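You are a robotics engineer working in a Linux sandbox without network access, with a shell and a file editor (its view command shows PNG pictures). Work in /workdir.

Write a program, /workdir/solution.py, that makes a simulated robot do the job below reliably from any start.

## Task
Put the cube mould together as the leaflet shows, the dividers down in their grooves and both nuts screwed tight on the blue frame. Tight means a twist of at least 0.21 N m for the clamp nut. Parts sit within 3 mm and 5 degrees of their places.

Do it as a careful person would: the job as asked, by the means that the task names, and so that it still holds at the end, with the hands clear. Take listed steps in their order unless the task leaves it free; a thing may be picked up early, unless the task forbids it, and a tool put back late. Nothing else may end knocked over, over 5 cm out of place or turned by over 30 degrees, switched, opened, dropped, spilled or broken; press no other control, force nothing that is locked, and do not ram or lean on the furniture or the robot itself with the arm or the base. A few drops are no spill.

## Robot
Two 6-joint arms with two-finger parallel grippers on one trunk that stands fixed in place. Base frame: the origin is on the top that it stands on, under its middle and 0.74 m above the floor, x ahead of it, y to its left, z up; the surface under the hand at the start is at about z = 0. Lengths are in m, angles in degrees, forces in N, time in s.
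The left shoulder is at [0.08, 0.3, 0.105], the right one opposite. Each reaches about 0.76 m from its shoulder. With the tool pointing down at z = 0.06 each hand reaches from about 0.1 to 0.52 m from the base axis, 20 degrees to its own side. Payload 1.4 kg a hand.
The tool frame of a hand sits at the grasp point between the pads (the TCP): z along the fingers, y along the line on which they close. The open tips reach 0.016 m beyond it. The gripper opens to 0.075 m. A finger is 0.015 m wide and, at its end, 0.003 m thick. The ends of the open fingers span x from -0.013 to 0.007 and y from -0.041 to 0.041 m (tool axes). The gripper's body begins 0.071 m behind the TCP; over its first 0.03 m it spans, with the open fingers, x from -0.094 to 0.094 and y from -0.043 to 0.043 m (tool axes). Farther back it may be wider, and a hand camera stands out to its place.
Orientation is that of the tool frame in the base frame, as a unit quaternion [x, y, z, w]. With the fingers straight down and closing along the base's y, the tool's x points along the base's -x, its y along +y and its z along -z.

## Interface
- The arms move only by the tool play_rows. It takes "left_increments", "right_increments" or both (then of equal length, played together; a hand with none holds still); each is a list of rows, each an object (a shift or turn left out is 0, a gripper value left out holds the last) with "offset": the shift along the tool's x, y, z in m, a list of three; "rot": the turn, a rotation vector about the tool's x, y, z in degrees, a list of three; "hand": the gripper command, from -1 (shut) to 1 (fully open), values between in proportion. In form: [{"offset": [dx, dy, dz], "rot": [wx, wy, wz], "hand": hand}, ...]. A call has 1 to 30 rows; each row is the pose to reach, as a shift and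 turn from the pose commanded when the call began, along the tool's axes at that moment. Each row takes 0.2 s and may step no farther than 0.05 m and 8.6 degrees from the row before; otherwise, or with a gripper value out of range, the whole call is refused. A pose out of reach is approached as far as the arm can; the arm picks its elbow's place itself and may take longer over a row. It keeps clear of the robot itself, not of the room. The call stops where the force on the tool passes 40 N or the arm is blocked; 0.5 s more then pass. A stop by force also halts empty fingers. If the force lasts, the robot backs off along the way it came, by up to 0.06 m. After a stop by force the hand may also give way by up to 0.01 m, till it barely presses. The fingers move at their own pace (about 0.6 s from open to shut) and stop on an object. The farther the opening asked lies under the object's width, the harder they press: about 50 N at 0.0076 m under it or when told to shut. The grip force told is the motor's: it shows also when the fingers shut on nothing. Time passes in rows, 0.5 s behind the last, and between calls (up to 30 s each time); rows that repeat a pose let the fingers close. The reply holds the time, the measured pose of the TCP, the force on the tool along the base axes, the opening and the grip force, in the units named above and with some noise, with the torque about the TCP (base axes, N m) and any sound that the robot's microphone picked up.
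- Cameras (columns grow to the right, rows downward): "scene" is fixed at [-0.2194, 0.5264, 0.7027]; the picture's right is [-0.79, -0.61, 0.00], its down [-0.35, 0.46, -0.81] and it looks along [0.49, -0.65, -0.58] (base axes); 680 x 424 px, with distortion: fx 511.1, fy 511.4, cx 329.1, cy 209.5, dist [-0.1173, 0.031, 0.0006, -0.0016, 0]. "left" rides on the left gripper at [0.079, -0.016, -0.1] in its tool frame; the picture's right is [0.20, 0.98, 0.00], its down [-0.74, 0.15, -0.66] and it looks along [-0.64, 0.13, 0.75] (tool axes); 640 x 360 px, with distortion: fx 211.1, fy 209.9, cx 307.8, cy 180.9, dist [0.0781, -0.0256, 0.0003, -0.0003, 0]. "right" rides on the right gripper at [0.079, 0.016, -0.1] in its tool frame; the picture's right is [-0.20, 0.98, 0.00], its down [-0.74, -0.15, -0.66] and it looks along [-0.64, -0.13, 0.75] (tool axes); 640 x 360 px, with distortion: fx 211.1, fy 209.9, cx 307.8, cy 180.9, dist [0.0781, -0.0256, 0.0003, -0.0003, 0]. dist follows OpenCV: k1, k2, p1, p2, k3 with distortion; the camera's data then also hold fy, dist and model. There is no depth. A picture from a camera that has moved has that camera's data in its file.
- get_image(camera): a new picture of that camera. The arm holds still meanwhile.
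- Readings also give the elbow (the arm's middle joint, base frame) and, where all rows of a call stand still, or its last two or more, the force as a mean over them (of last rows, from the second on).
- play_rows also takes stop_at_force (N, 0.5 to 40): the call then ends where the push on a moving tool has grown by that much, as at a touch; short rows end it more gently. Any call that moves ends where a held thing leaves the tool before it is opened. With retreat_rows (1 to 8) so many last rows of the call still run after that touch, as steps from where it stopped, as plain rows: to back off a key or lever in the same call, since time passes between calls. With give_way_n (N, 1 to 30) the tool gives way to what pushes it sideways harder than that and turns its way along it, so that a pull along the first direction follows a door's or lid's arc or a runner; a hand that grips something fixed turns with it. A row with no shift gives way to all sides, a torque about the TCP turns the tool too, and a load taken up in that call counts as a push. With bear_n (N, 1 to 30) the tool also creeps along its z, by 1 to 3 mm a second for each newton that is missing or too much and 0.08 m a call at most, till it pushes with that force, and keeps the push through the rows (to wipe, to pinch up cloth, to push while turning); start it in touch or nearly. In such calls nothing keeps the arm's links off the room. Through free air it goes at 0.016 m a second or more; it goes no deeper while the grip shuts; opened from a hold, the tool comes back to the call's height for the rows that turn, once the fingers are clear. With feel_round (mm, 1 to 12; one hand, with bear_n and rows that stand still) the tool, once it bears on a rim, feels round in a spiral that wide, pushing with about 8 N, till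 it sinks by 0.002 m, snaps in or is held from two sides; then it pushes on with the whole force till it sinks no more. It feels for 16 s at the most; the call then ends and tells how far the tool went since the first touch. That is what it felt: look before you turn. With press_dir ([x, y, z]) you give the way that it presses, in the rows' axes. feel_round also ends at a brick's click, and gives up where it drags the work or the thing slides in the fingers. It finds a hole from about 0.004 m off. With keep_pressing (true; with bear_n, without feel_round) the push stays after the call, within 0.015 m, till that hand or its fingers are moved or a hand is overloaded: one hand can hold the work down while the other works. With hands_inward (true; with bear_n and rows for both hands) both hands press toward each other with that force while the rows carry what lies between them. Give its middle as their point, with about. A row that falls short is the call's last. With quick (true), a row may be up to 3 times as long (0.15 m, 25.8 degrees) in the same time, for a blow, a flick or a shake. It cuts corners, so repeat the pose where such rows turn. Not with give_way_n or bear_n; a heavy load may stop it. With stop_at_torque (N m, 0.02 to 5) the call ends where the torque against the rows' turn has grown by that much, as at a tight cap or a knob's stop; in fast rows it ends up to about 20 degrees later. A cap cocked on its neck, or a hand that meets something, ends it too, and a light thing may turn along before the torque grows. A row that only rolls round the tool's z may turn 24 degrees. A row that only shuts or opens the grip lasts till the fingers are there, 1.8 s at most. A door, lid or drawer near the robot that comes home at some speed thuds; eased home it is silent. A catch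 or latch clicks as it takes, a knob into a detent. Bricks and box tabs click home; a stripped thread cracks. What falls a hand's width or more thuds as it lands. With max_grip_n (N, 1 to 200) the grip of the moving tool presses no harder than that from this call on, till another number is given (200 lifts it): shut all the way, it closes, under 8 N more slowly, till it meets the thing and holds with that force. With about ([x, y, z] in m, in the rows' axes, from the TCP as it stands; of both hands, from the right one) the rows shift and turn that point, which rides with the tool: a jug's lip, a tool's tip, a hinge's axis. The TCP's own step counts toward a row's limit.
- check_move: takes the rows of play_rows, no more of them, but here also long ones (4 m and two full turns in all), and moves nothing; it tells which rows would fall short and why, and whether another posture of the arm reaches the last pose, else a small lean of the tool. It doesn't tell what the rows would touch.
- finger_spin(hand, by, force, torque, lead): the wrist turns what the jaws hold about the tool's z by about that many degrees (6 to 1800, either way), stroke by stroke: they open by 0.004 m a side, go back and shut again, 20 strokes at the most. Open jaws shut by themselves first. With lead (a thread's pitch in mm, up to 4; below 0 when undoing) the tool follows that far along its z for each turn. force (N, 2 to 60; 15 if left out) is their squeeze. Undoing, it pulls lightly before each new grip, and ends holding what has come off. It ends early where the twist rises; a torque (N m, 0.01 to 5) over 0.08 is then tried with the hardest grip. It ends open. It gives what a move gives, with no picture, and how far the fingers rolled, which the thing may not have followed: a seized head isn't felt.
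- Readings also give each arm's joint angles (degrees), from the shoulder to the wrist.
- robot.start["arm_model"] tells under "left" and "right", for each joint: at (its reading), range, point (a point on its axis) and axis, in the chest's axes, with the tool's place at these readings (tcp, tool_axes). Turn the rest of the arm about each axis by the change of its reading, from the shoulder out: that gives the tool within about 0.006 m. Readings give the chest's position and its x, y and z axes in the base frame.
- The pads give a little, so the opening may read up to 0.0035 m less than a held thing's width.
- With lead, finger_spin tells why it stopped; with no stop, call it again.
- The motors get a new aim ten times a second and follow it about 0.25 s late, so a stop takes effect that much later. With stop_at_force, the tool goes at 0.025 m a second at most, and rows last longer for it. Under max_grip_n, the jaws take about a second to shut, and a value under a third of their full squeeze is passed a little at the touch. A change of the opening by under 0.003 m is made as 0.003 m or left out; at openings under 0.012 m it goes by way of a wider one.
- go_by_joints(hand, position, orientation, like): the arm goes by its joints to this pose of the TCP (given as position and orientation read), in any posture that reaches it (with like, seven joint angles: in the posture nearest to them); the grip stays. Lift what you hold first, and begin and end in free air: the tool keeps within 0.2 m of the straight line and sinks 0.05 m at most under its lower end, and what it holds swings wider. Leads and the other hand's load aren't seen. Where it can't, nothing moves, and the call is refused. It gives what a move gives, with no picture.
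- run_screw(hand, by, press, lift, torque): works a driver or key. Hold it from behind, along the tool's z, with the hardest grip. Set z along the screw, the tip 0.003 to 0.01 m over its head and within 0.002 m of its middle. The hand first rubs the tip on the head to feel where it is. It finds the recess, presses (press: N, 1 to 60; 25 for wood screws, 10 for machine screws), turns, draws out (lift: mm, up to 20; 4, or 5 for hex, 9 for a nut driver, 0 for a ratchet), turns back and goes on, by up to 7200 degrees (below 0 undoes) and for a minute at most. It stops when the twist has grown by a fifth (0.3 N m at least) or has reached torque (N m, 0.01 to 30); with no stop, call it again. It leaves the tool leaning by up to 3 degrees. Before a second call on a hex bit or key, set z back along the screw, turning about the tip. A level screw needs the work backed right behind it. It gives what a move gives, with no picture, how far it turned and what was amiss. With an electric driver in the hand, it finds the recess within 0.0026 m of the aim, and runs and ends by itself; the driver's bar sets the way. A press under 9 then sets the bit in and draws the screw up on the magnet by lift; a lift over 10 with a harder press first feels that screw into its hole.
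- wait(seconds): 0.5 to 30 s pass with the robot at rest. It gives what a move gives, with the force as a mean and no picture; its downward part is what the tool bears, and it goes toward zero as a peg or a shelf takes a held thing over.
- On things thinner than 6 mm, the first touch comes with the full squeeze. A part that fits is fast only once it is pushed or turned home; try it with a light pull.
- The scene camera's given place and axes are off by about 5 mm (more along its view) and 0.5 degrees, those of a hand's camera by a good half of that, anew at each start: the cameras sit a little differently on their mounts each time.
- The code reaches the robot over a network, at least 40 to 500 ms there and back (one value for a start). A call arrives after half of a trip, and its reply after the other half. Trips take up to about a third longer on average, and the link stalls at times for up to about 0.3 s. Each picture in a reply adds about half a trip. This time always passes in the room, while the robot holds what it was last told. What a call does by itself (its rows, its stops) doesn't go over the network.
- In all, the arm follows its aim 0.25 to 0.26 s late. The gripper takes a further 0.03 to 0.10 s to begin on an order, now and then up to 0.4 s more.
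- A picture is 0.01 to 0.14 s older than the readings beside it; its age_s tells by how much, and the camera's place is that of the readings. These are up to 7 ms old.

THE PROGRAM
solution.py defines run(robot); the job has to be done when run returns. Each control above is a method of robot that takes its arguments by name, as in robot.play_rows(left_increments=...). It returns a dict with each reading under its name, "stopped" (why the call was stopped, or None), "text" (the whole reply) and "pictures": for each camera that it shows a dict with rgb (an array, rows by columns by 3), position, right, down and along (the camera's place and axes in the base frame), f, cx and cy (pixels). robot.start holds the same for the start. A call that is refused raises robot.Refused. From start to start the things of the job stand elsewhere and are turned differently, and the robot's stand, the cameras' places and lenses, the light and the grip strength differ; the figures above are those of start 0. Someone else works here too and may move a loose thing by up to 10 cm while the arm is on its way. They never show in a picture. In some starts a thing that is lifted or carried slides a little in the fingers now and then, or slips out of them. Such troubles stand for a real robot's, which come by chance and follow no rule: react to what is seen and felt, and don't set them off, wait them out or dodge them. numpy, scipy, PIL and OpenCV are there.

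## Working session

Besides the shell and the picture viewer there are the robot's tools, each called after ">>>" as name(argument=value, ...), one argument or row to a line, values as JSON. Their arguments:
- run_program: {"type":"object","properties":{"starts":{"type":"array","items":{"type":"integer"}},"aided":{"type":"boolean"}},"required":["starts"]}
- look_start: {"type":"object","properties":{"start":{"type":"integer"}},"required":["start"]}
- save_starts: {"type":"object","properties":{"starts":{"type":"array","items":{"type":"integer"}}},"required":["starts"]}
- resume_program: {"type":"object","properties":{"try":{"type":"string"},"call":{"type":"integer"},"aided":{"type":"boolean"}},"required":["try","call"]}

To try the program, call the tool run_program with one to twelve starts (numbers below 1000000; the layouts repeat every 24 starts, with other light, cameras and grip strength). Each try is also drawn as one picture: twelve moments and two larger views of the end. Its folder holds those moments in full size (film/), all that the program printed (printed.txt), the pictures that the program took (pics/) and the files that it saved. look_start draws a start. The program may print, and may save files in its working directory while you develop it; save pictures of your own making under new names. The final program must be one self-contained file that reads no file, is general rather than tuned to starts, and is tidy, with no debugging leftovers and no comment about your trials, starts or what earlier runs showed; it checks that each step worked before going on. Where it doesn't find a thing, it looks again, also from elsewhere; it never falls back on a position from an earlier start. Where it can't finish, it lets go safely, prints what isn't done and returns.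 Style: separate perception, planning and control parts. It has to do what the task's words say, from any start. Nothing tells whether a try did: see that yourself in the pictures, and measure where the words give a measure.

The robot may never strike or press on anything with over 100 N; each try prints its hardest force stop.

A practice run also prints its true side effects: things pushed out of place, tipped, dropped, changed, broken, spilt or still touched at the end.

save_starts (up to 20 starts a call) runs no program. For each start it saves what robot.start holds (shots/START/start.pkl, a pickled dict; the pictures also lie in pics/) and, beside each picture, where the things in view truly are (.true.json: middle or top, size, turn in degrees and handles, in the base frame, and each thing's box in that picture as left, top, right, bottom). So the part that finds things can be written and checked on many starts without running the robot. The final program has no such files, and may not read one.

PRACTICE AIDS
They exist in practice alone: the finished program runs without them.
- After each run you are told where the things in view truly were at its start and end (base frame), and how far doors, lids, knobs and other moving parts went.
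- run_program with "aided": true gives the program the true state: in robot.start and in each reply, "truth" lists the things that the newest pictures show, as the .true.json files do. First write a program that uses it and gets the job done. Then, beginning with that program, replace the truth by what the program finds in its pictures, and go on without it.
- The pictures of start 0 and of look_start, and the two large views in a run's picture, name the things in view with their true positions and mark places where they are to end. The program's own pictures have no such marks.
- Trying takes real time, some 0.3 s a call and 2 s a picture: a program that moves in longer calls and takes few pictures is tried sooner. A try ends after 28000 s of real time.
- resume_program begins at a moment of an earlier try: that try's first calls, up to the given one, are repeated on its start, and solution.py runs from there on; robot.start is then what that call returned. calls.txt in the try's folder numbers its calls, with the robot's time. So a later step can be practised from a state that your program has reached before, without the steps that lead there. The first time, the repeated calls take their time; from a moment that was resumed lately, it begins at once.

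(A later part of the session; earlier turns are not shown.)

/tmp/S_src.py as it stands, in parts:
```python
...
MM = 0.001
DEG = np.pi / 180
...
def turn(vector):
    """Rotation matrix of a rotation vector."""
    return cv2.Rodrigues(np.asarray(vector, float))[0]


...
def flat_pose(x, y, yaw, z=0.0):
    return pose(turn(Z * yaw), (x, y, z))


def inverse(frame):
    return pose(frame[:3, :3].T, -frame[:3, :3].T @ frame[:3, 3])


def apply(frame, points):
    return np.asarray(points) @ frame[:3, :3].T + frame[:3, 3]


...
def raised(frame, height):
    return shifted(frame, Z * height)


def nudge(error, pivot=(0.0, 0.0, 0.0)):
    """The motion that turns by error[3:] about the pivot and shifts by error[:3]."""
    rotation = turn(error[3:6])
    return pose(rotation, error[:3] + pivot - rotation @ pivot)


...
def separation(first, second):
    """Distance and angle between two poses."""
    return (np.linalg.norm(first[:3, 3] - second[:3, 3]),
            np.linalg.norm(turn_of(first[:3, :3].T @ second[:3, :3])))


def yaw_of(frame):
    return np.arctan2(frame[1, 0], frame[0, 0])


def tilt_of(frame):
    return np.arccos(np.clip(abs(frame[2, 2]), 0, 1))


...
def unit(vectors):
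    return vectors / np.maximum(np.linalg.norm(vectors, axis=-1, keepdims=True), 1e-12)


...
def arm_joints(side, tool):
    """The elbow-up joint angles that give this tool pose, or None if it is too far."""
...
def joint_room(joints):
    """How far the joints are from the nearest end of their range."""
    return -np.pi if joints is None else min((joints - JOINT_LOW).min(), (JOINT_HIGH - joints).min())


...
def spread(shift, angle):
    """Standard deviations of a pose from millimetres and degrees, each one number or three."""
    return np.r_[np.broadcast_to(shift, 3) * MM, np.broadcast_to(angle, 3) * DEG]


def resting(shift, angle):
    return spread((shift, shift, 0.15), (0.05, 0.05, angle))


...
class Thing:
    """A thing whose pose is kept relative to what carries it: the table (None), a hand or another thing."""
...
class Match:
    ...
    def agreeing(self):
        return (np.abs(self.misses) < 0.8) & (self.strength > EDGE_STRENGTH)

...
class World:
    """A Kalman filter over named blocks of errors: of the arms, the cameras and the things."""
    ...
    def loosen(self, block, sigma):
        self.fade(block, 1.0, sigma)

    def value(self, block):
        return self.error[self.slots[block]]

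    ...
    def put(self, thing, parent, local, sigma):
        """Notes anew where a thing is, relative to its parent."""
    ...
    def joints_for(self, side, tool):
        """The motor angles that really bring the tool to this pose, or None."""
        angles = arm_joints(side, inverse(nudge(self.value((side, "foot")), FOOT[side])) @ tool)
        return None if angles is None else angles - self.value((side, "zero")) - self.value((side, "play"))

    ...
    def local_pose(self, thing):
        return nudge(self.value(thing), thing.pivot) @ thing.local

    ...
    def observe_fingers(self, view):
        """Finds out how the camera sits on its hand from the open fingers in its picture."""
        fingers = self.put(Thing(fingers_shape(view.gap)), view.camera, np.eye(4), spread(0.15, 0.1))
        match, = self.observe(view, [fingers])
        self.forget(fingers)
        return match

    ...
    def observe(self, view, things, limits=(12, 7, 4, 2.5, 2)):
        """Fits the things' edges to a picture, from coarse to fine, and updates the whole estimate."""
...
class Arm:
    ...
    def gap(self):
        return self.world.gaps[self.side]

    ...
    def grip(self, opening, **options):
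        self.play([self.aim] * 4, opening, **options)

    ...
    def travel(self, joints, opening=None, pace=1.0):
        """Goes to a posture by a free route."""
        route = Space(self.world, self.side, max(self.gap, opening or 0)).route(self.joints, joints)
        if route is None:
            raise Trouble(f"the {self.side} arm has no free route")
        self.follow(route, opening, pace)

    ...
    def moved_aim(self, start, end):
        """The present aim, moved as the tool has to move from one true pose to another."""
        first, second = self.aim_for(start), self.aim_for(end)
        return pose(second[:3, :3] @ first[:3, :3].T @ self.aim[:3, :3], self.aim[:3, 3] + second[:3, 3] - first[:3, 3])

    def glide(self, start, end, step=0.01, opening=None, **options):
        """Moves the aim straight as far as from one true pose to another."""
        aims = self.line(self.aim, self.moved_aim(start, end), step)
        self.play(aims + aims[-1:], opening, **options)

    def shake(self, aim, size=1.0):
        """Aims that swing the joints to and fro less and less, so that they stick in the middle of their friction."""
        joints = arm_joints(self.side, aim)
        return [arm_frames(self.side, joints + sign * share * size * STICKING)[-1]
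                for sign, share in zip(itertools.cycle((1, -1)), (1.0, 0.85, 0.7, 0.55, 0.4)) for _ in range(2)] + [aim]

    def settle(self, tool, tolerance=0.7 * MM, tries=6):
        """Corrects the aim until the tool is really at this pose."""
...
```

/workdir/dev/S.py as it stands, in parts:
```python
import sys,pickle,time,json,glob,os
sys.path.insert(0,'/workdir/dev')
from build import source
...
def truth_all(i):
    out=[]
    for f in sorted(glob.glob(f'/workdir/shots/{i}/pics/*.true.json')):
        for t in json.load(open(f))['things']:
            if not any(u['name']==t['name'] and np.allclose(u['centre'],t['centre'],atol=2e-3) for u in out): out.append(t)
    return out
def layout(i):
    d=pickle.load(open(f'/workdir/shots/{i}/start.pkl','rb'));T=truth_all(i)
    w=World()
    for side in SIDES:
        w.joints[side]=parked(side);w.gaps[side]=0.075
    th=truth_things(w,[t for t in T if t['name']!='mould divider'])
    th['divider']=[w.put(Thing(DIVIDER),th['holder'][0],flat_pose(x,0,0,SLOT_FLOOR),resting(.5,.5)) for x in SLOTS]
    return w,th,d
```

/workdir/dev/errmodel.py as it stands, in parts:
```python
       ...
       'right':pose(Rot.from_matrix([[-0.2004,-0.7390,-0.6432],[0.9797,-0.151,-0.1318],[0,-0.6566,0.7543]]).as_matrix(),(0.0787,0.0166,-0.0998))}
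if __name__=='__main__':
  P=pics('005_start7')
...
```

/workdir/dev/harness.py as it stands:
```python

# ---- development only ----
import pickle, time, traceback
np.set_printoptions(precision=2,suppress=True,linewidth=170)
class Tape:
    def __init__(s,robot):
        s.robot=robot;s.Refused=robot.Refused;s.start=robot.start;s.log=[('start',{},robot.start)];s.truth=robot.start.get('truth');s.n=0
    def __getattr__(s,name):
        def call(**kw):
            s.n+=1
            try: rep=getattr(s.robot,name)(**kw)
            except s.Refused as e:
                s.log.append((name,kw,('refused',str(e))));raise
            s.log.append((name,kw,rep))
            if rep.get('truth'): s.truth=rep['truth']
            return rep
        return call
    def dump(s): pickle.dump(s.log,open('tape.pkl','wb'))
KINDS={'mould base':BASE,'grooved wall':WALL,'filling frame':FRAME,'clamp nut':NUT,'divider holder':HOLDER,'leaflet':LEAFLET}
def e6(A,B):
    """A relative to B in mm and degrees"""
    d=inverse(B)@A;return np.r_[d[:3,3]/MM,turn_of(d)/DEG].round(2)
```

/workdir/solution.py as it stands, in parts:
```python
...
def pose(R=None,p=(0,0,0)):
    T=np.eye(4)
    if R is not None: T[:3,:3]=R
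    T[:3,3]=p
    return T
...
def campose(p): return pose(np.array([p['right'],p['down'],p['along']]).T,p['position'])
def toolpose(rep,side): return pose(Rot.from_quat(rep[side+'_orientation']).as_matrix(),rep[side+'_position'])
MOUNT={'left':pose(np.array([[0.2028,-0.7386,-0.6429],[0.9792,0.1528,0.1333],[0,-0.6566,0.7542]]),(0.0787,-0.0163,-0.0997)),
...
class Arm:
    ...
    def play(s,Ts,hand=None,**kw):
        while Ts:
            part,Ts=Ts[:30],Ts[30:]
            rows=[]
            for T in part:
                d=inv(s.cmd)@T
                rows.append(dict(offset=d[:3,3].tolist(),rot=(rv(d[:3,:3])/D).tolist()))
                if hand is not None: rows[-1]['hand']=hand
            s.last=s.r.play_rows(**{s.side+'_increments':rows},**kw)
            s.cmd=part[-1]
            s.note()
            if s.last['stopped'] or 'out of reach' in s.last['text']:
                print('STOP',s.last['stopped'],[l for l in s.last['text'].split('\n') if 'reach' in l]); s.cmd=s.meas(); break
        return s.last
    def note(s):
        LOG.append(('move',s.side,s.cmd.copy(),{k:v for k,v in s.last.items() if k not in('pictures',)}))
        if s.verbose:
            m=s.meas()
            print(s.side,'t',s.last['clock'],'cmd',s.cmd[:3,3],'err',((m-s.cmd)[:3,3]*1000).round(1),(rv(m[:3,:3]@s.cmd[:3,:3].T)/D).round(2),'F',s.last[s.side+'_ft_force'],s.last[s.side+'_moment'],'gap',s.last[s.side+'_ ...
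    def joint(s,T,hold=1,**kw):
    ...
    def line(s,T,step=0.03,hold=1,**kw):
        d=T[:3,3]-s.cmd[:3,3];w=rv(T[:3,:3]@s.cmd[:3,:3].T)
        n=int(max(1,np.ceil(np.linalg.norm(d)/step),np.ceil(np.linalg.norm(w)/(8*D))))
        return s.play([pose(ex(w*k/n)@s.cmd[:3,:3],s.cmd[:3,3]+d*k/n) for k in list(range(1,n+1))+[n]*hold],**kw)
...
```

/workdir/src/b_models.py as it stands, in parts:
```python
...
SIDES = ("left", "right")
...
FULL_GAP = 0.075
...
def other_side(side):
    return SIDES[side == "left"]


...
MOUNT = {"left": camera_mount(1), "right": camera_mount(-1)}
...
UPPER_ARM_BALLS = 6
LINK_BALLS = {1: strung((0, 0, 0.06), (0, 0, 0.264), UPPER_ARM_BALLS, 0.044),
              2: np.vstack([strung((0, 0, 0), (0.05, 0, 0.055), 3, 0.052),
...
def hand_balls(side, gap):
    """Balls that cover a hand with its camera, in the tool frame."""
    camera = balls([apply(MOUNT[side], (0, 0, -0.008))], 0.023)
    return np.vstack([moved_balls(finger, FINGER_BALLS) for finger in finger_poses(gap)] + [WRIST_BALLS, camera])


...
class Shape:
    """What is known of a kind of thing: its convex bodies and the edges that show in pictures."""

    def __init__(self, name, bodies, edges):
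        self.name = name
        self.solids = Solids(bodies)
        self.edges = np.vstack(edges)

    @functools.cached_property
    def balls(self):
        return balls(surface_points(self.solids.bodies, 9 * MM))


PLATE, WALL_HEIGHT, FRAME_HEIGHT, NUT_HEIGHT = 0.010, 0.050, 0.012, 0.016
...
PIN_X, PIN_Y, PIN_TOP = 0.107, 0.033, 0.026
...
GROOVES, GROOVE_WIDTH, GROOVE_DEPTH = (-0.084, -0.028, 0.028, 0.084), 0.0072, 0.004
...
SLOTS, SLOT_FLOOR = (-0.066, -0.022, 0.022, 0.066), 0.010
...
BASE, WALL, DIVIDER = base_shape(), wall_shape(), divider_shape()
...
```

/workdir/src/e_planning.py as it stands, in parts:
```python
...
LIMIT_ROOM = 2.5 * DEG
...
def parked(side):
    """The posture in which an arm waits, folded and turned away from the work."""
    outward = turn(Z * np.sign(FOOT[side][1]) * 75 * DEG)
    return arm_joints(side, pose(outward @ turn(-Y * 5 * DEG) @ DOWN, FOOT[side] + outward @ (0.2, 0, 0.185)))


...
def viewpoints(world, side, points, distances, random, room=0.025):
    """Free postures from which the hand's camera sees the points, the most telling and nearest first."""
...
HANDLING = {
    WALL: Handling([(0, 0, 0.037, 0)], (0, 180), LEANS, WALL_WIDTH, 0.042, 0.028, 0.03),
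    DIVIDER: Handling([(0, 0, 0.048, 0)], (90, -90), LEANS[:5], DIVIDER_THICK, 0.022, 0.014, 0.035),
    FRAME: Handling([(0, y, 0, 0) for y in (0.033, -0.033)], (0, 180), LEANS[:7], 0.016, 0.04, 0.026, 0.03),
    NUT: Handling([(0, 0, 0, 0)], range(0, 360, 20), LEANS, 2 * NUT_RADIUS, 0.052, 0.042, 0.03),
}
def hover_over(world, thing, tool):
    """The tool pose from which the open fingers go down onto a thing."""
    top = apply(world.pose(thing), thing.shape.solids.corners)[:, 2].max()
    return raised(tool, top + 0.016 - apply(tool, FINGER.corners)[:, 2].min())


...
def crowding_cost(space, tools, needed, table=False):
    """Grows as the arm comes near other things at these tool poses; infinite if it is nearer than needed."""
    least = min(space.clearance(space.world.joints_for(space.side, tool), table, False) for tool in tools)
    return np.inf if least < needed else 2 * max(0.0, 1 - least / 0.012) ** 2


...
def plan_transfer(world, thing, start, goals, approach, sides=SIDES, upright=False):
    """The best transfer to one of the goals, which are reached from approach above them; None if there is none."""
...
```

```bash
cd /workdir; cat > dev/exp1.py <<'E'

class Job:
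    def __init__(s,robot):
        s.robot=robot;s.world=w=World();s.arms={side:Arm(robot,w,side) for side in SIDES};s.random=np.random.default_rng(1)
        s.th={}
        for t in robot.start['truth']:
            if t['name'] in KINDS:
                sh=KINDS[t['name']]
                s.th.setdefault(sh.name,[]).append(w.put(Thing(sh),None,flat_pose(*t['centre'][:2],t['yaw']*DEG),resting(1,0.5)))
        s.base=s.th['base'][0]
        s.th['divider']=[w.put(Thing(DIVIDER),s.th['holder'][0],flat_pose(x,0,0,SLOT_FLOOR),spread((.5,1.5,.2),(.3,1.5,1))) for x in SLOTS]
    def say(s,*a): print(f'[{s.robot.n}]',*a)
    def look(s,arm,things,limits=(12,7,4,2.5,2)):
        v=arm.look();ms=s.world.observe(v,things,limits)
        s.say('  look',' '.join(f'{m.thing.shape.name}:{m.agreeing.sum()}/{len(m.edges)}' for m in ms));return v
    def park(s,side): s.arms[side].travel(parked(side),FULL_GAP)
    def view(s,arm,thing,dist=(0.2,0.3),room=0.025):
        pts=apply(s.world.pose(thing),thing.shape.edges[::7,:3])
        arm.travel(next(viewpoints(s.world,arm.side,pts,dist,s.random,room)))
    def calibrate(s,side):
        arm=s.arms[side];w=s.world
        for k in range(4):
            pts=apply(w.pose(s.base),BASE.edges[::7,:3])
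            c=list(itertools.islice(viewpoints(w,side,pts,(0.25,0.36) if k==0 else (0.16,0.3),s.random,0.035 if k==0 else 0.025),12))
            arm.travel(c[0] if k==0 else max(c,key=lambda q:min(np.abs(q-p)@(1,1,1,1,2,1) for p in seen)))
            seen=[arm.joints] if k==0 else seen+[arm.joints]
            v=s.look(arm,[s.base],(35,22,12,7,4,2.5,2) if k<2 else (12,7,4,2.5,2));w.observe_fingers(v)
        s.say(side,'zero',w.value((side,'zero'))/DEG)
    def pick(s,thing,p):
        w=s.world;arm=s.arms[p.side];h=HANDLING[thing.shape]
        s.say('pick',thing.shape.name,p.side,round(tilt_of(p.grasp)/DEG),round(p.cost,1))
        s.park(other_side(p.side))
        hover=hover_over(w,thing,w.pose(thing)@p.grasp)
        arm.travel(w.joints_for(p.side,hover),h.opening)
        s.look(arm,[thing]+([thing.parent] if thing.parent else []))
        g=w.pose(thing)@p.grasp
        arm.glide(arm.tool,hover_over(w,thing,g));arm.glide(hover_over(w,thing,g),g)
        s.say('  at grasp',e6(arm.tool,g),arm.force)
        arm.settle(g,1.2*MM,2)
        s.say('  settled',e6(arm.tool,g),arm.force)
        arm.grip(0)
        s.say('  shut',arm.gap,e6(arm.tool,g),arm.force)
        g=inverse(w.pose(thing))@arm.tool
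        local=inverse(g)
        d=e6(g,p.grasp)
        snapped=p.grasp@nudge(np.r_[d[0]*MM,0,d[2]*MM,0,d[4]*DEG,0])
        w.put(thing,p.side,inverse(snapped),spread((1,0.3,1),(0.4,1,0.4)))
        arm.glide(arm.tool,raised(arm.tool,h.lift+0.012))
        s.say('  lifted',arm.gap,'lag',(arm.measured-arm.aim)[:3,3]/MM,arm.force,arm.moment)
        s.look(arm,[thing]);s.say('  in hand',w.value(thing)[:3]/MM,w.value(thing)[3:]/DEG)
    def insert(s,thing,p,goal,near,others,press=0.008):
        w=s.world;arm=s.arms[p.side];h=HANDLING[thing.shape]
        def tool(z): return raised(goal()@inverse(w.local_pose(thing)),z)
        sag=(arm.aim-arm.measured)[2,3]
        arm.travel(w.joints_for(p.side,tool(p.approach+max(sag,0))))
        w.loosen(thing,spread((1,0.1,1),(0.2,1,0.2)))
        s.look(arm,[thing]+others);s.say('  in hand',w.value(thing)[:3]/MM,w.value(thing)[3:]/DEG)
        arm.settle(tool(near+0.002),1.5*MM,2)
        s.look(arm,[thing]+others)
        for k in range(6):
            s.say('  near',e6(w.pose(thing),goal()),arm.force)
            d=e6(w.pose(thing),goal())
            if np.hypot(*d[:2])<0.4 and abs(d[5])<0.25: break
            aim=arm.moved_aim(arm.tool,tool(near));arm.play(arm.shake(aim)+[aim])
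        s.look(arm,[thing]+others)
        s.say('  near',e6(w.pose(thing),goal()),arm.force)
        f0=arm.force[2];z=near
        while z>-0.03:
            st=0.003 if z>near-0.012 or z<0.005 else 0.008
            arm.glide(tool(z),tool(z-st));z-=st
            s.say('   down',round(z*1e3),e6(w.pose(thing),goal()),arm.force)
            if arm.force[2]>max(f0,0)+6: break
        s.look(arm,[thing]+others)
        s.say('  end',e6(w.pose(thing),goal()),arm.force)
    def release(s,thing,p,local,sigma):
        w=s.world;arm=s.arms[p.side];h=HANDLING[thing.shape]
        arm.play(arm.line(arm.aim,raised(arm.measured,-0.002),0.005)*1)
        arm.grip(h.release)
        w.put(thing,s.base,local,sigma);w.loosen(s.base,resting(.3,.2)*(1,1,0,0,0,1))
        arm.glide(arm.tool,raised(arm.tool,0.05))
        s.look(arm,[s.base]+[t for t in w.things if t.parent is s.base])
        s.say('  placed',e6(w.local_pose(thing),local))
    def walls(s):
        w=s.world
        places=[flat_pose(0,PIN_Y,0,PLATE),flat_pose(0,-PIN_Y,np.pi,PLATE)]
        left=list(s.th['wall'])
        while left:
            opts=[(plan_transfer(w,t,w.pose(t),[w.pose(s.base)@pl],0.03),t,pl) for t in left for pl in places]
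            p,t,pl=max([min([o for o in opts if o[0] and o[1] is t],key=lambda o:o[0].cost) for t in left],key=lambda o:o[0].cost)
            left.remove(t);places=[q for q in places if q is not pl]
            s.pick(t,p)
            s.insert(t,p,lambda:w.pose(s.base)@pl,0.019,[s.base])
            s.release(t,p,pl,spread((.4,.4,.2),(.3,.1,.2)))
    def dividers(s,xs=GROOVES):
        w=s.world
        for t,x in zip(s.th['divider'],xs):
            p=plan_transfer(w,t,w.pose(t),[w.pose(s.base)@flat_pose(x,0,a,PLATE) for a in (0,np.pi)],0.062)
            if p is None: s.say('no plan');continue
            a=round(yaw_of(inverse(w.pose(s.base))@p.goal)/np.pi)*np.pi
            def local():
                g=sorted([apply(w.local_pose(wl),(x*np.sign(w.local_pose(wl)[0,0]),-0.004,0.05)) for wl in s.th['wall']],key=lambda q:q[1])
                d=g[1]-g[0];m=(g[0]+g[1])/2
                return flat_pose(m[0],m[1],a+np.arctan2(-d[0],d[1]),PLATE)
            s.pick(t,p)
            s.insert(t,p,lambda:w.pose(s.base)@local(),0.053,[s.base]+s.th['wall'])
            s.release(t,p,local(),spread((.4,.4,.5),(.5,.5,.5)))
    def frame(s):
        w=s.world;t=s.th['frame'][0]
        p=plan_transfer(w,t,w.pose(t),[w.pose(s.base)@flat_pose(0,0,a,0.06) for a in (0,np.pi)],0.046)
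        pl=inverse(w.pose(s.base))@p.goal
        s.pick(t,p)
        s.insert(t,p,lambda:w.pose(s.base)@pl,0.037,[s.base]+s.th['wall'])
        s.release(t,p,pl,spread((.4,.4,.5),(.5,.2,.3)))
def run(robot):
    robot=Tape(robot)
    try:
        j=Job(robot)
        for side in SIDES:
            arm=j.arms[side];arm.glide(arm.tool,raised(arm.tool,0.025));j.park(side)
        for side in SIDES: j.calibrate(side);j.park(side)
        j.walls()
        j.dividers()
        j.frame()
        for side in SIDES: j.park(side)
    except Exception: traceback.print_exc()
    finally: robot.dump()
E
sed -i 's/return np.inf if least < needed else 2 \* max(0.0, 1 - least \/ 0.012) \*\* 2/return np.inf if least < needed else 2 * max(0.0, 1 - least \/ 0.008) ** 2/' src/e_planning.py
sed -i 's/UPPER_ARM_BALLS, 0.044)/UPPER_ARM_BALLS, 0.037)/; s/(0, 0, -0.008))\], 0.023)/(0, 0, -0.008))], 0.02)/' src/b_models.py
cat > dev/mk.sh <<'E'
#!/bin/bash
cd /workdir; cat src/*.py dev/harness.py "$@" > solution.py; python3 -c "import ast;ast.parse(open('solution.py').read())"
E
chmod +x dev/mk.sh; dev/mk.sh dev/exp1.py
cat > dev/mock.py <<'E'
"""kinematic stand-in for the robot: no contact, blank pictures"""
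import sys
sys.path.insert(0,'/workdir/dev')
from S import *
class Mock:
    class Refused(Exception): pass
    def __init__(s,i):
        s.start=pickle.load(open(f'/workdir/shots/{i}/start.pkl','rb'));s.start['truth']=truth_all(i)
        s.T={d:pose(Rotation.from_quat(s.start[d+'_orientation']).as_matrix(),s.start[d+'_position']) for d in SIDES};s.gap={d:0.075 for d in SIDES};s.rows=0
    def reply(s):
        r={'stopped':None,'text':''}
        for d in SIDES: r.update({d+'_position':s.T[d][:3,3].tolist(),d+'_orientation':Rotation.from_matrix(s.T[d][:3,:3]).as_quat().tolist(),d+'_ft_force':[0,0,0],d+'_moment':[0,0,0],d+'_finger_gap':s.gap[d]})
        return r
    def play_rows(s,**kw):
        for d in SIDES:
            T0=s.T[d]
            for row in kw.get(d+'_increments',[]):
                T=T0@pose(turn(np.array(row['rot'])*DEG),row['offset']);a,b=separation(T,s.T[d]);assert a<0.05 and b<8.6*DEG,(a,b/DEG)
                s.T[d]=T;s.rows+=1
                if 'hand' in row: s.gap[d]=(row['hand']+1)/2*0.075
        return s.reply()
    def get_image(s,camera):
        p=dict(s.start['pictures'][camera]);p['rgb']=np.zeros_like(p['rgb'])+np.uint8([180,150,105])
        if camera in SIDES:
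            C=s.T[camera]@MOUNT[camera];p.update(position=C[:3,3],right=C[:3,0],down=C[:3,1],along=C[:3,2])
        return {'pictures':{camera:p}}
if __name__=='__main__':
    os.chdir('/tmp');ns={};exec(compile(open('/workdir/solution.py').read(),'/workdir/solution.py','exec'),ns)
    m=Mock(int(sys.argv[1]));ns['run'](m);print('rows',m.rows)
E
time python3 dev/mock.py 7 | grep -v 'down\|look' | tail -50
```

```text
rows 17Traceback (most recent call last):
  File "/workdir/solution.py", line 1226, in run
    arm=j.arms[side];arm.glide(arm.tool,raised(arm.tool,0.025));j.park(side)
                     ~~~~~~~~~^^^^^^^^^^^^^^^^^^^^^^^^^^^^^^^^^
  File "/workdir/solution.py", line 1066, in glide
    aims = self.line(self.aim, self.moved_aim(start, end), step)
                               ~~~~~~~~~~~~~~^^^^^^^^^^^^
  File "/workdir/solution.py", line 1061, in moved_aim
    first, second = self.aim_for(start), self.aim_for(end)
                                         ~~~~~~~~~~~~^^^^^
  File "/workdir/solution.py", line 1028, in aim_for
    raise Trouble(f"the {self.side} arm cannot reach there")
Trouble: the right arm cannot reach there

real	0m0.971s
user	0m1.041s
sys	0m0.107s
```

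```bash
cd /workdir; cat >> src/e_planning.py <<'E'
def withdrawn(side, tool):
    """A posture somewhat above this tool pose and nearer to the arm's foot."""
    outward = unit((tool[:3, 3] - FOOT[side]) * (1, 1, 0))
    postures = [arm_joints(side, pose(turn(np.cross(outward, Z) * lean * DEG) @ tool[:3, :3],
                                      tool[:3, 3] + Z * 0.05 - outward * 0.03)) for lean in range(0, 40, 5)]
    return next((joints for joints in postures if joint_room(joints) > LIMIT_ROOM), arm_joints(side, tool))


E
sed -i 's/arm.glide(arm.tool,raised(arm.tool,0.025));j.park(side)/arm.follow([withdrawn(side,arm.measured)]);j.park(side)/' dev/exp1.py; dev/mk.sh dev/exp1.py;time python3 dev/mock.py 7 | grep -v 'down\|look' | tail -50
```

```text
[12] left zero [0. 0. 0. 0. 0. 0.]
[21] right zero [0. 0. 0. 0. 0. 0.]
[22] pick wall left 12 0.4
[27]   at grasp [-0.  0.  0.  0.  0.  0.] [0 0 0]
[27]   settled [-0.  0.  0.  0.  0.  0.] [0 0 0]
[28]   shut 0.0 [-0.  0.  0.  0.  0.  0.] [0 0 0]
[29]   lifted 0.0 lag [-0.  0. -0.] [0 0 0] [0 0 0]
[30]   in hand [0. 0. 0.] [0. 0. 0.]
[32]   in hand [0. 0. 0.] [0. 0. 0.]
[34]   near [ 0. -0. 21.  0.  0.  0.] [0 0 0]
[35]   near [ 0. -0. 21.  0.  0.  0.] [0 0 0]
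[53]   end [ -0.   0. -30.   0.   0.   0.] [0 0 0]
[57]   placed [0. 0. 0. 0. 0. 0.]
[57] pick wall left 0 0.2
rows 247Traceback (most recent call last):
  File "/workdir/solution.py", line 1236, in run
    j.walls()
    ~~~~~~~^^
  File "/workdir/solution.py", line 1206, in walls
    s.pick(t,p)
    ~~~~~~^^^^^
  File "/workdir/solution.py", line 1149, in pick
    arm.travel(w.joints_for(p.side,hover),h.opening)
    ~~~~~~~~~~^^^^^^^^^^^^^^^^^^^^^^^^^^^^^^^^^^^^^^
  File "/workdir/solution.py", line 1058, in travel
    raise Trouble(f"the {self.side} arm has no free route")
Trouble: the left arm has no free route

real	0m13.673s
user	0m16.549s
sys	0m0.100s
```

>>> run_program(
  starts=[7],
  aided=true,
)

```text
start 7: the program ran to its end; ended at 473 s after 268 calls; force stops 0; side effects: none; picture: runs/008_start7/film.png
truly, at the start (base frame, m): mould base middle [0.304, -0.065, 0.047], turned -95.0 degrees; grooved wall middle [0.232, 0.256, 0.025], turned 85.0 degrees; grooved wall middle [0.44, 0.267, 0.025], turned -4.0 degrees; mould divider middle [0.232, -0.255, 0.035], turned -103.0 degrees; mould divider middle [0.222, -0.298, 0.035], turned -103.0 degrees; mould divider middle [0.212, -0.341, 0.035], turned -103.0 degrees; mould divider middle [0.202, -0.384, 0.035], turned -103.0 degrees; filling frame middle [0.374, -0.45, 0.006], turned -92.0 degrees; clamp nut middle [0.409, -0.094, 0.008], turned 112.0 degrees; clamp nut middle [0.091, 0.116, 0.008], turned 162.0 degrees; divider holder middle [0.217, -0.32, 0.011], turned -103.0 degrees; leaflet middle [0.601, -0.037, 0.133], turned -93.0 degrees
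truly, at the end (base frame, m): mould base middle [0.304, -0.065, 0.047], turned -95.0 degrees; grooved wall middle [0.269, -0.063, 0.038], turned 85.0 degrees; grooved wall middle [0.338, -0.069, 0.038], turned -95.0 degrees; mould divider middle [0.311, 0.018, 0.037], turned -95.0 degrees; mould divider middle [0.306, -0.037, 0.037], turned -95.0 degrees; mould divider middle [0.303, -0.094, 0.067], turned -95.0 degrees; mould divider middle [0.295, -0.15, 0.067], turned -96.0 degrees; filling frame middle [0.215, -0.047, 0.013], turned 88.0 degrees; clamp nut middle [0.409, -0.094, 0.008], turned 112.0 degrees; divider holder middle [0.217, -0.32, 0.011], turned -103.0 degrees
-0.4]
[227]   look divider:33/46 base:62/71 wall:162/209 wall:73/168
[227]   near [-0.79 -1.93 51.18 -0.92  0.28 -0.01] [-0.3 -0.5 -2.7]
[228]    down 50 [-1.55 -0.8  51.21 -0.75  0.42  0.01] [ 0.3  0.1 -0.8]
[229]    down 47 [-1.01 -0.58 47.26 -0.59  0.49  0.07] [-0.6  0.8 -0.2]
[230]    down 44 [-1.35 -0.86 46.1  -0.55  0.5   0.1 ] [ 1.6 -0.5  1.3]
[231]    down 41 [-1.64 -0.76 46.49 -0.22  0.68  0.12] [ 1.3 -0.1  3.5]
[232]    down 33 [-2.42  0.98 45.61  0.22  1.07  0.17] [2.8 1.2 8.9]
[233]   look divider:26/37 base:46/69 wall:142/208 wall:73/166
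[233]   end [-1.37 -1.09 46.41  0.74  0.62  0.22] [2.8 1.2 8.9]
[237]   look base:42/81 wall:153/203 wall:15/187 divider:18/23 divider:20/25 divider:0/23 divider:18/23
[237]   placed [ 1.57 -0.05  0.22  0.22  2.12 -1.7 ]
[237] pick frame right 0 0.3
[240]   look frame:242/250
[242]   at grasp [-1.7   1.74 -2.44 -0.26 -0.57  0.14] [-0.4 -0.2  0.8]
[243]   settled [-0.74 -0.26 -0.16 -0.1  -0.27  0.15] [0.  0.2 1.1]
[244]   shut 0.0158 [-0.56 -0.05 -0.27 -0.02 -0.2   0.15] [-0.9  1.4  0.1]
[245]   lifted 0.0158 lag [  0.68  -0.93 -12.05] [ 1.   0.4 -4.9] [ 0.02 -0.19  0.01]
[246]   look frame:164/175
[246]   in hand [-0.24 -0.37  0.45] [ 0.56 -0.33 -0.18]
[248]   look frame:165/176 base:35/40 wall:0/0 wall:73/132
[248]   in hand [-0.57 -0.52  0.64] [ 0.73 -0.26 -0.02]
[251]   look frame:167/174 base:22/39 wall:43/43 wall:70/128
[251]   near [-1.99 -2.47 34.57  1.83 -0.66  0.39] [ 0.3  1.4 -3.6]
[252]   near [ 0.55 -0.15 38.28 -0.53  0.4   0.36] [ 0.1 -0.4 -4.2]
[253]   near [-0.5   0.14 37.63 -0.03 -0.07  0.02] [ 0.6 -0.6 -3.5]
[254]   near [-0.1   0.02 37.82 -0.33  0.03  0.04] [-2.  -3.5 -5.6]
[255]   look frame:169/173 base:25/40 wall:43/43 wall:70/127
[255]   near [-0.56 -0.75 35.87  0.75 -0.28 -0.33] [-2.  -3.5 -5.6]
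[256]    down 34 [ 0.21 -0.58 34.64  0.65 -0.33 -0.31] [-0.4  0.6 -3.7]
[257]    down 31 [-0.39 -0.29 32.08  0.64 -0.41 -0.29] [ 0.4  0.8 -3. ]
[258]    down 28 [-0.55 -0.07 30.54  0.5  -0.3  -0.27] [ 1.3  0.4 -2.2]
[259]    down 25 [-1.9  -0.4  30.87  0.   -0.15 -0.24] [ 0.8  1.  -1.1]
[260]    down 17 [-5.2  -0.53 27.84 -0.48  0.62 -0.1 ] [0.1 1.3 2.8]
[261]    down 9 [-5.7  -0.94 27.82 -1.09  0.43 -0.16] [1.2 2.8 7.2]
[262]   look frame:92/173 base:20/37 wall:40/40 wall:38/57
[262]   end [-6.62 -1.17 21.05  0.38  0.66 -0.4 ] [1.2 2.8 7.2]
[266]   look base:1/41 wall:0/0 wall:0/0 frame:57/138 divider:0/0 divider:0/12 divider:3/23 divider:0/0
[266]   placed [-0.    0.13 -0.54  0.54  0.02 -0.02]
```

```bash
cd /workdir; head -190 runs/008_start7/printed.txt | cut -c1-150
```

```text
[6]   look base:196/196
[8]   look base:183/183
[10]   look base:190/191
[12]   look base:177/177
[12] left zero [-0.55  0.31  0.84  0.91  3.43 -3.93]
[15]   look base:189/191
[17]   look base:189/189
[19]   look base:192/192
[21]   look base:188/190
[21] right zero [ 0.07  0.31  0.79 -0.06 -0.76  0.12]
[22] pick wall left 12 0.4
[25]   look wall:165/171
[27]   at grasp [-4.59 -0.59 -0.68 -0.1  -0.7   0.21] [ 0.5 -0.1  0.8]
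[29]   settled [-0.25 -1.02  0.21  0.05  0.19  0.09] [ 0.4  0.1 -0.2]
[30]   shut 0.0158 [-0.22 -0.42  0.16 -0.07  0.21  0.11] [-0.2 -0.7 -0.8]
[31]   lifted 0.0158 lag [ -4.9    0.78 -14.05] [ 0.2 -0.4 -3.7] [-0.01 -0.02  0.01]
[32]   look wall:77/88
[32]   in hand [-0.27  0.08  0.32] [ 0.01 -0.49 -0.05]
[34]   look wall:79/89 base:58/58
[34]   in hand [-0.14  0.06 -0.11] [-0.02 -0.45 -0.08]
[37]   look wall:86/88 base:56/56
[37]   near [-0.23 -0.63 19.77 -0.17  0.32 -0.13] [ 1.1 -1.3 -4.2]
[38]   near [-0.91 -2.3  21.11 -0.04 -0.26 -0.19] [ 0.  -0.2 -4.6]
[39]   near [ 1.38  0.44 19.48  0.32  0.15  0.16] [ 1.5 -2.3 -3.3]
[40]   near [-0.73 -0.9  19.56 -0.22 -0.13 -0.22] [-0.2 -0.2 -2.8]
[41]   near [ 0.52  1.35 17.72  0.15 -0.02  0.22] [ 1.1 -1.9 -3.4]
[42]   near [-0.61  0.03 20.64 -0.17  0.12 -0.07] [ 0.3  1.  -3.7]
[44]   look wall:81/88 base:55/55
[44]   near [ 0.74  0.51 18.15  0.17 -0.09  0.05] [-4.1  5.7 -5.6]
[45]    down 16 [ 1.1   1.38 16.85  0.25 -0.16  0.06] [ 0.7 -1.2 -3.5]
[46]    down 13 [-0.47  0.02 11.9  -0.02  0.23  0.1 ] [ 1.5 -0.9 -3.3]
[47]    down 10 [-0.36 -0.23  8.68 -0.1   0.15  0.1 ] [ 1.5 -0.5 -3.7]
[48]    down 7 [-0.91  0.27  5.61 -0.02  0.23  0.1 ] [ 0.6 -1.5 -3.6]
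[49]    down 4 [-0.74 -0.21  2.11 -0.02  0.23  0.1 ] [ 1.5 -1.6 -3.7]
[50]    down 1 [-0.64 -0.4   1.61 -0.02  0.23  0.1 ] [ 2.2 -2.2 -1.7]
[51]    down -2 [-0.62 -0.07  0.89 -0.1   0.15  0.09] [ 3.9 -4.9  0.4]
[52]    down -5 [-0.83  0.03  0.72  0.23  0.17  0.12] [ 2.7 -3.4  0.2]
[53]    down -8 [-0.68 -0.02  0.59  0.33 -0.07  0.14] [ 3.2 -3.6  1.6]
[54]    down -11 [-0.37 -0.19  0.38  0.5  -0.22  0.16] [ 3.6 -4.3  2.8]
[55]    down -14 [-0.35 -0.2   0.36  0.52 -0.39  0.08] [ 3.1 -3.6  4.1]
[56]    down -17 [-0.21 -0.14  0.04  0.78 -0.62  0.11] [ 2.6 -3.7  5.8]
[57]    down -20 [-0.16 -0.19 -0.06  0.86 -0.69  0.12] [ 3.3 -2.8  4.4]
[58]    down -23 [-0.15 -0.29 -0.27  1.04 -0.85  0.06] [ 2.2 -2.8  6.5]
[59]   look wall:42/88 base:53/53
[59]   end [ 0.34 -0.56  0.2   0.94 -0.86  0.2 ] [ 2.2 -2.8  6.5]
[63]   look base:105/105 wall:147/147
[63]   placed [ 0.12 -0.03  0.11  0.06 -0.03 -0.03]
[63] pick wall left 0 0.0
[66]   look wall:171/178
[68]   at grasp [ 0.52  0.57 -0.29 -0.29 -0.26  0.09] [0.5 0.  0.9]
[68]   settled [ 0.52  0.57 -0.29 -0.29 -0.26  0.09] [0.5 0.  0.9]
[69]   shut 0.0158 [ 0.87 -0.26  0.29 -0.04 -0.19  0.1 ] [ 0.  -0.9  1.6]
[70]   lifted 0.0158 lag [-2.57 -1.12 -4.84] [-2.4  0.9 -5.8] [ 0.02 -0.04 -0.03]
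[71]   look wall:88/88
[71]   in hand [ 1.21  0.15 -0.32] [ 0.08 -0.37  0.07]
[73]   look wall:90/90 base:33/33
[73]   in hand [ 1.44  0.1  -0.6 ] [0.07 0.09 0.05]
[76]   look wall:90/90 base:32/32
[76]   near [ 0.53  1.39 19.5   0.22 -0.42 -0.11] [ 4.7 -6.7 -2.1]
[77]   near [ 0.25  0.72 19.08 -0.22 -0.03  0.22] [-0.2  1.2 -4.1]
[78]   near [-0.54  0.81 20.51  0.2   0.07 -0.1 ] [-4.2  6.5 -6. ]
[79]   near [ 0.88 -0.63 17.4  -0.2  -0.04  0.22] [ 1.1 -1.7 -3.2]
[80]   near [-0.13  0.03 19.17 -0.03 -0.03 -0.11] [-0.1  1.2 -4.2]
[81]   look wall:90/90 base:32/32
[81]   near [-0.41 -0.26 19.43 -0.09  0.14 -0.1 ] [-0.1  1.2 -4.2]
[82]    down 16 [-0.89 -0.09 17.22 -0.09  0.14 -0.27] [ 1.1 -0.8 -3.5]
[83]    down 13 [-0.12  0.32 14.83  0.    0.06 -0.27] [ 1.3 -1.5 -3.2]
[84]    down 10 [ 1.35 -1.77 12.29 -0.06 -0.03  0.05] [ 3.2 -7.  -2.1]
[85]    down 7 [ 1.25 -0.44  8.38  0.02 -0.1  -0.12] [ 0.6 -1.4 -3.6]
[86]    down 4 [ 0.91 -0.77  6.27  0.02 -0.1  -0.12] [ 0.4 -1.1 -4.1]
[87]    down 1 [ 0.71 -0.5   4.77  0.02 -0.1  -0.12] [ 0.6 -0.6 -3.1]
[88]    down -2 [ 0.96 -0.49  1.49 -0.14 -0.11 -0.12] [ 0.1 -1.3 -3.1]
[89]    down -5 [ 0.89 -0.69  0.59 -0.14 -0.11 -0.13] [ 1.7 -1.5 -1.5]
[90]    down -8 [ 0.69 -0.71  0.48 -0.14 -0.11 -0.13] [ 1.8 -3.9  0.3]
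[91]    down -11 [ 0.47 -0.53  0.38 -0.31  0.04 -0.12] [ 2.9 -5.1  2.5]
[92]    down -14 [ 0.6  -0.79  0.16 -0.32  0.2  -0.12] [ 2.3 -5.3  2.9]
[93]    down -17 [ 0.28 -0.61 -0.07 -0.68  0.67 -0.11] [ 0.3 -2.6  2.7]
[94]    down -20 [ 0.29 -0.7  -0.26 -0.68  0.67 -0.11] [ 0.5 -1.8  3.2]
[95]    down -23 [ 0.07 -0.51 -0.49 -0.86  0.98 -0.19] [ 1.6 -2.   4.6]
[96]    down -26 [ 0.08 -0.61 -0.59 -0.86  0.98 -0.19] [ 1.9 -4.4  6.6]
[97]   look wall:77/90 base:29/29
[97]   end [ 0.42 -0.12 -0.69 -0.84  0.98 -0.15] [ 1.9 -4.4  6.6]
[101]   look base:33/33 wall:159/159 wall:145/146
[101]   placed [-0.18 -0.11 -0.05  0.1  -0.01 -0.04]
[101] pick divider right 12 0.4
[104]   look divider:52/59 holder:83/84
[106]   at grasp [ 0.47  0.82 -1.56  0.17 -0.17 -0.28] [ 0.1 -0.7  0.9]
[107]   settled [ 0.29  0.02  0.68  0.2  -0.14 -0.05] [-1.2 -0.2 -0.1]
[108]   shut 0.0058 [ 0.   -0.42  0.74  0.2  -0.14 -0.05] [-0.4  0.7  0.6]
[109]   lifted 0.0058 lag [-2.11  0.32 -4.06] [-1.8 -0.3 -3.8] [ 0.01 -0.04  0.03]
[110]   look divider:47/58
[110]   in hand [-0.44  0.1   0.4 ] [ 0.41 -0.17 -0.36]
[112]   look divider:49/59 base:94/101 wall:236/245 wall:197/206
[112]   in hand [0.32 0.06 0.76] [ 0.19 -1.84 -0.38]
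[114]   look divider:40/57 base:100/109 wall:230/241 wall:192/202
[114]   near [-0.36 -0.68 54.6   0.34 -0.29  0.13] [-4.2 -4.6 -3.2]
[115]   near [-2.92 -0.6  53.52  0.    0.03  0.27] [-1.2 -1.5 -3.1]
[116]   near [ 1.44  0.24 52.49  0.02 -0.04 -0.09] [ 0.4  0.4 -2. ]
[117]   near [-1.08  0.25 53.27  0.13  0.18  0.04] [0.5 1.1 0.2]
[118]   near [ 0.42 -0.5  53.51 -0.19 -0.14 -0.23] [ 0.  -1.4 -1.7]
[119]   near [ 0.12  0.3  52.02  0.04 -0.18  0.21] [-0.5 -0.8 -1.6]
[120]   look divider:33/57 base:97/109 wall:220/234 wall:199/204
[120]   near [ 0.23  0.25 51.55 -0.29 -0.14  0.31] [-0.5 -0.8 -1.6]
[121]    down 50 [-1.11  0.77 51.33 -0.17  0.09  0.33] [ 0.3 -0.2 -0.8]
[122]    down 47 [-0.88  0.73 47.89 -0.16 -0.03  0.31] [ 0.8  1.3 -0.5]
[123]    down 44 [-0.62  0.28 45.06 -0.27 -0.04  0.42] [-0.1  0.  -0.7]
[124]    down 41 [-0.58  0.31 41.13 -0.26 -0.04  0.41] [ 0.   1.1 -0.2]
[125]    down 33 [-0.27  0.2  32.74 -0.25 -0.04  0.4 ] [ 1.5  2.2 -0.4]
[126]    down 25 [-0.51 -0.23 23.86 -0.23 -0.15  0.37] [-2.3 -2.8 -2.9]
[127]    down 17 [ 0.01  0.75 17.81 -0.22 -0.13  0.25] [ 0.1 -0.2 -0.4]
[128]    down 9 [ 0.52  1.24 10.35 -0.22 -0.12  0.12] [-0.9 -0.6 -0.1]
[129]    down 1 [ 0.58  0.51  2.09 -0.2  -0.13  0.23] [-2.9 -4.6 -2.5]
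[130]    down -2 [ 0.51  0.82  1.   -0.09 -0.01  0.24] [ 0.5 -0.3 -0.3]
[131]    down -5 [ 0.36  0.72 -0.19 -0.09 -0.01  0.23] [1.4 1.  2.4]
[132]    down -8 [ 0.18  0.51 -0.4  -0.09 -0.01  0.23] [1.5 1.  3.8]
[133]    down -11 [ 0.21  0.73 -0.57  0.02  0.35  0.15] [0.7 1.  5.1]
[134]    down -14 [ 0.22  0.83 -0.85  0.13  0.47  0.16] [0.5 0.2 6. ]
[135]    down -17 [-0.39  0.19 -0.86  0.25  0.58  0.28] [0.3 0.1 6.7]
[136]   look divider:5/5 base:97/100 wall:199/207 wall:146/171
[136]   end [-0.4   0.91 -0.36  0.33  0.45  0.3 ] [0.3 0.1 6.7]
[140]   look base:99/108 wall:221/237 wall:184/193 divider:23/23
[140]   placed [ 0.15 -0.    0.03  0.11  0.2  -0.74]
[140] pick divider right 0 0.5
[143]   look divider:44/53 holder:84/84
[145]   at grasp [ 1.15 -1.3  -0.16 -0.32 -0.13  0.18] [0.7 0.9 0.4]
[147]   settled [ 0.47  0.77  0.94 -0.03  0.2   0.09] [-0.4 -0.5 -0.3]
[148]   shut 0.0058 [ 0.15  0.62  0.28  0.04 -0.26  0.09] [ 1.2 -0.2 -0.4]
[149]   lifted 0.0058 lag [ 0.26  0.71 -3.66] [-0.2  1.3 -1.9] [ 0.   -0.03  0.01]
[150]   look divider:27/47
[150]   in hand [-0.56 -0.05 -0.03] [ 0.54 -0.24  0.09]
[152]   look divider:30/48 base:111/111 wall:225/233 wall:185/188
[152]   in hand [-0.32 -0.09 -0.77] [ 0.29 -0.4  -0.02]
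[155]   look divider:39/49 base:116/117 wall:216/226 wall:173/180
[155]   near [ 0.    0.03 52.99 -0.11 -0.33  0.07] [ 0.7 -0.3 -1.5]
[156]   look divider:36/49 base:116/117 wall:214/226 wall:177/180
[156]   near [-0.06 -0.02 53.03 -0.2  -0.34  0.15] [ 0.7 -0.3 -1.5]
[157]    down 50 [-0.21  0.15 50.84 -0.2  -0.23  0.15] [ 0.8  0.1 -1.3]
[158]    down 47 [-0.75  0.18 48.43 -0.09 -0.23  0.16] [ 1.1  1.2 -0.4]
[159]    down 44 [-0.36  0.1  45.32  0.03 -0.1   0.28] [ 1.8  0.9 -0.8]
[160]    down 41 [-0.42  0.3  43.14  0.03 -0.1   0.28] [ 0.7  0.2 -1. ]
[161]    down 33 [-0.7   0.09 34.78  0.15 -0.09  0.29] [ 1.5 -0.3 -0.7]
[162]    down 25 [-0.56  0.43 27.93  0.27 -0.09  0.18] [2.1 0.3 0.2]
[163]    down 17 [-0.63  0.27 18.69  0.39  0.04  0.3 ] [2.3 0.1 0.1]
[164]    down 9 [-0.39  0.63 11.65  0.51  0.16  0.3 ] [ 1.  -0.7 -0.2]
[165]    down 1 [-0.46  0.67  6.21  0.51  0.17  0.19] [ 0.7 -0.4 -1.4]
[166]    down -2 [-0.65  0.37  2.22  0.63  0.29  0.31] [ 0.6 -1.4  0.3]
[167]    down -5 [-0.66  0.78  1.05  0.63  0.29  0.31] [1.7 0.8 1.4]
[168]    down -8 [-0.67  0.88  0.86  0.63  0.29  0.31] [ 1.6 -0.3  3. ]
[169]    down -11 [-0.67  0.88  0.76  0.63  0.29  0.31] [3.  0.6 4.8]
[170]    down -14 [-0.84  0.76  0.75  0.97  0.66  0.32] [ 0.4 -0.4  4.8]
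[171]    down -17 [-0.84  0.76  0.65  0.97  0.66  0.32] [2.7 0.9 7.6]
[172]   look divider:4/6 base:92/115 wall:200/221 wall:127/136
[172]   end [0.04 0.87 0.99 0.67 0.69 0.22] [2.7 0.9 7.6]
[176]   look base:116/116 wall:212/219 wall:158/167 divider:23/24 divider:19/23
[176]   placed [-0.06  0.   -0.01  0.07 -0.08 -0.56]
[176] pick divider right 0 1.1
[179]   look divider:49/53 holder:87/89
[181]   at grasp [-0.14 -0.27 -0.91 -0.42 -0.14  0.07] [-0.2 -0.1  1. ]
[182]   settled [-0.48 -0.09  0.28  0.06 -0.19 -0.02] [0.1 0.5 0.8]
[183]   shut 0.0058 [-0.2  -0.16  0.76  0.09  0.03 -0.03] [-0.3  0.2  1. ]
[184]   lifted 0.0058 lag [-0.09  1.24 -2.59] [ 0.6 -0.3 -2.8] [0.03 0.   0.02]
[185]   look divider:28/47
[185]   in hand [-0.64  0.1  -0.06] [-0.13 -0.47  0.07]
[187]   look divider:40/48 base:102/104 wall:209/216 wall:164/167
[187]   in hand [-0.36  0.14  0.46] [-0.15  0.62  0.09]
[190]   look divider:33/48 base:107/107 wall:205/208 wall:160/166
[190]   near [-0.84 -1.31 55.42 -0.31 -0.02  0.28] [ 0.2  0.6 -1. ]
[191]   near [ 1.16  0.35 55.    0.39  0.15 -0.3 ] [-0.2  1.1 -0.9]
[192]   near [-0.74 -1.31 52.54 -0.29  0.12 -0.09] [-0.4 -1.5 -2.2]
[193]   near [ 1.27  0.83 53.85  0.19 -0.2  -0.21] [-3.4 -2.1 -2.8]
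[194]   near [-0.89 -0.61 52.03  0.06  0.01  0.24] [ 0.1 -0.2 -1.5]
[195]   near [-0.05  0.06 52.69 -0.06  0.01  0.12] [ 0.5  1.3 -1.4]
[196]   look divider:35/48 base:103/104 wall:209/213 wall:165/166
[196]   near [ 0.07  0.43 52.4  -0.06 -0.11 -0.11] [ 0.5  1.3 -1.4]
[197]    down 50 [-0.22  0.9  50.63  0.05 -0.1  -0.11] [ 0.4  1.7 -0.5]
[198]    down 47 [-0.57  0.89 49.05  0.05  0.01 -0.11] [1.1 1.2 0.9]
[199]    down 44 [-0.58  0.99 48.95  0.05  0.01 -0.11] [2.  0.7 3.1]
[200]    down 41 [-0.75  0.97 48.68  0.16  0.14 -0.1 ] [3.  1.9 6.1]
[201]   look divider:35/42 base:104/104 wall:204/212 wall:162/163
[201]   end [-0.21  0.85 49.13  0.24  0.05 -0.16] [3.  1.9 6.1]
[205]   look base:88/100 wall:189/211 wall:16/191 divider:21/24 divider:20/24 divider:15/23
[205]   placed [ 1.72 -0.03  0.3   0.17  2.31 -1.07]
[205] pick divider right 0 0.6
[208]   look divider:44/54 holder:104/108
[210]   at grasp [ 0.35  0.53 -0.6  -0.02 -0.4  -0.27] [-0.6 -0.2  0.3]
[212]   settled [ 0.78  0.21  1.03 -0.05  0.17  0.07] [ 0.7  0.7 -0.6]
[213]   shut 0.0058 [0.77 0.48 0.91 0.09 0.28 0.08] [ 0.3 -0.2 -0.7]
[214]   lifted 0.0058 lag [ 1.19  0.67 -2.32] [-0.6  0.  -1.8] [-0.01 -0.03 -0.01]
[215]   look divider:29/45
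[215]   in hand [-0.63  0.09  0.11] [ 0.37 -0.11 -0.01]
```

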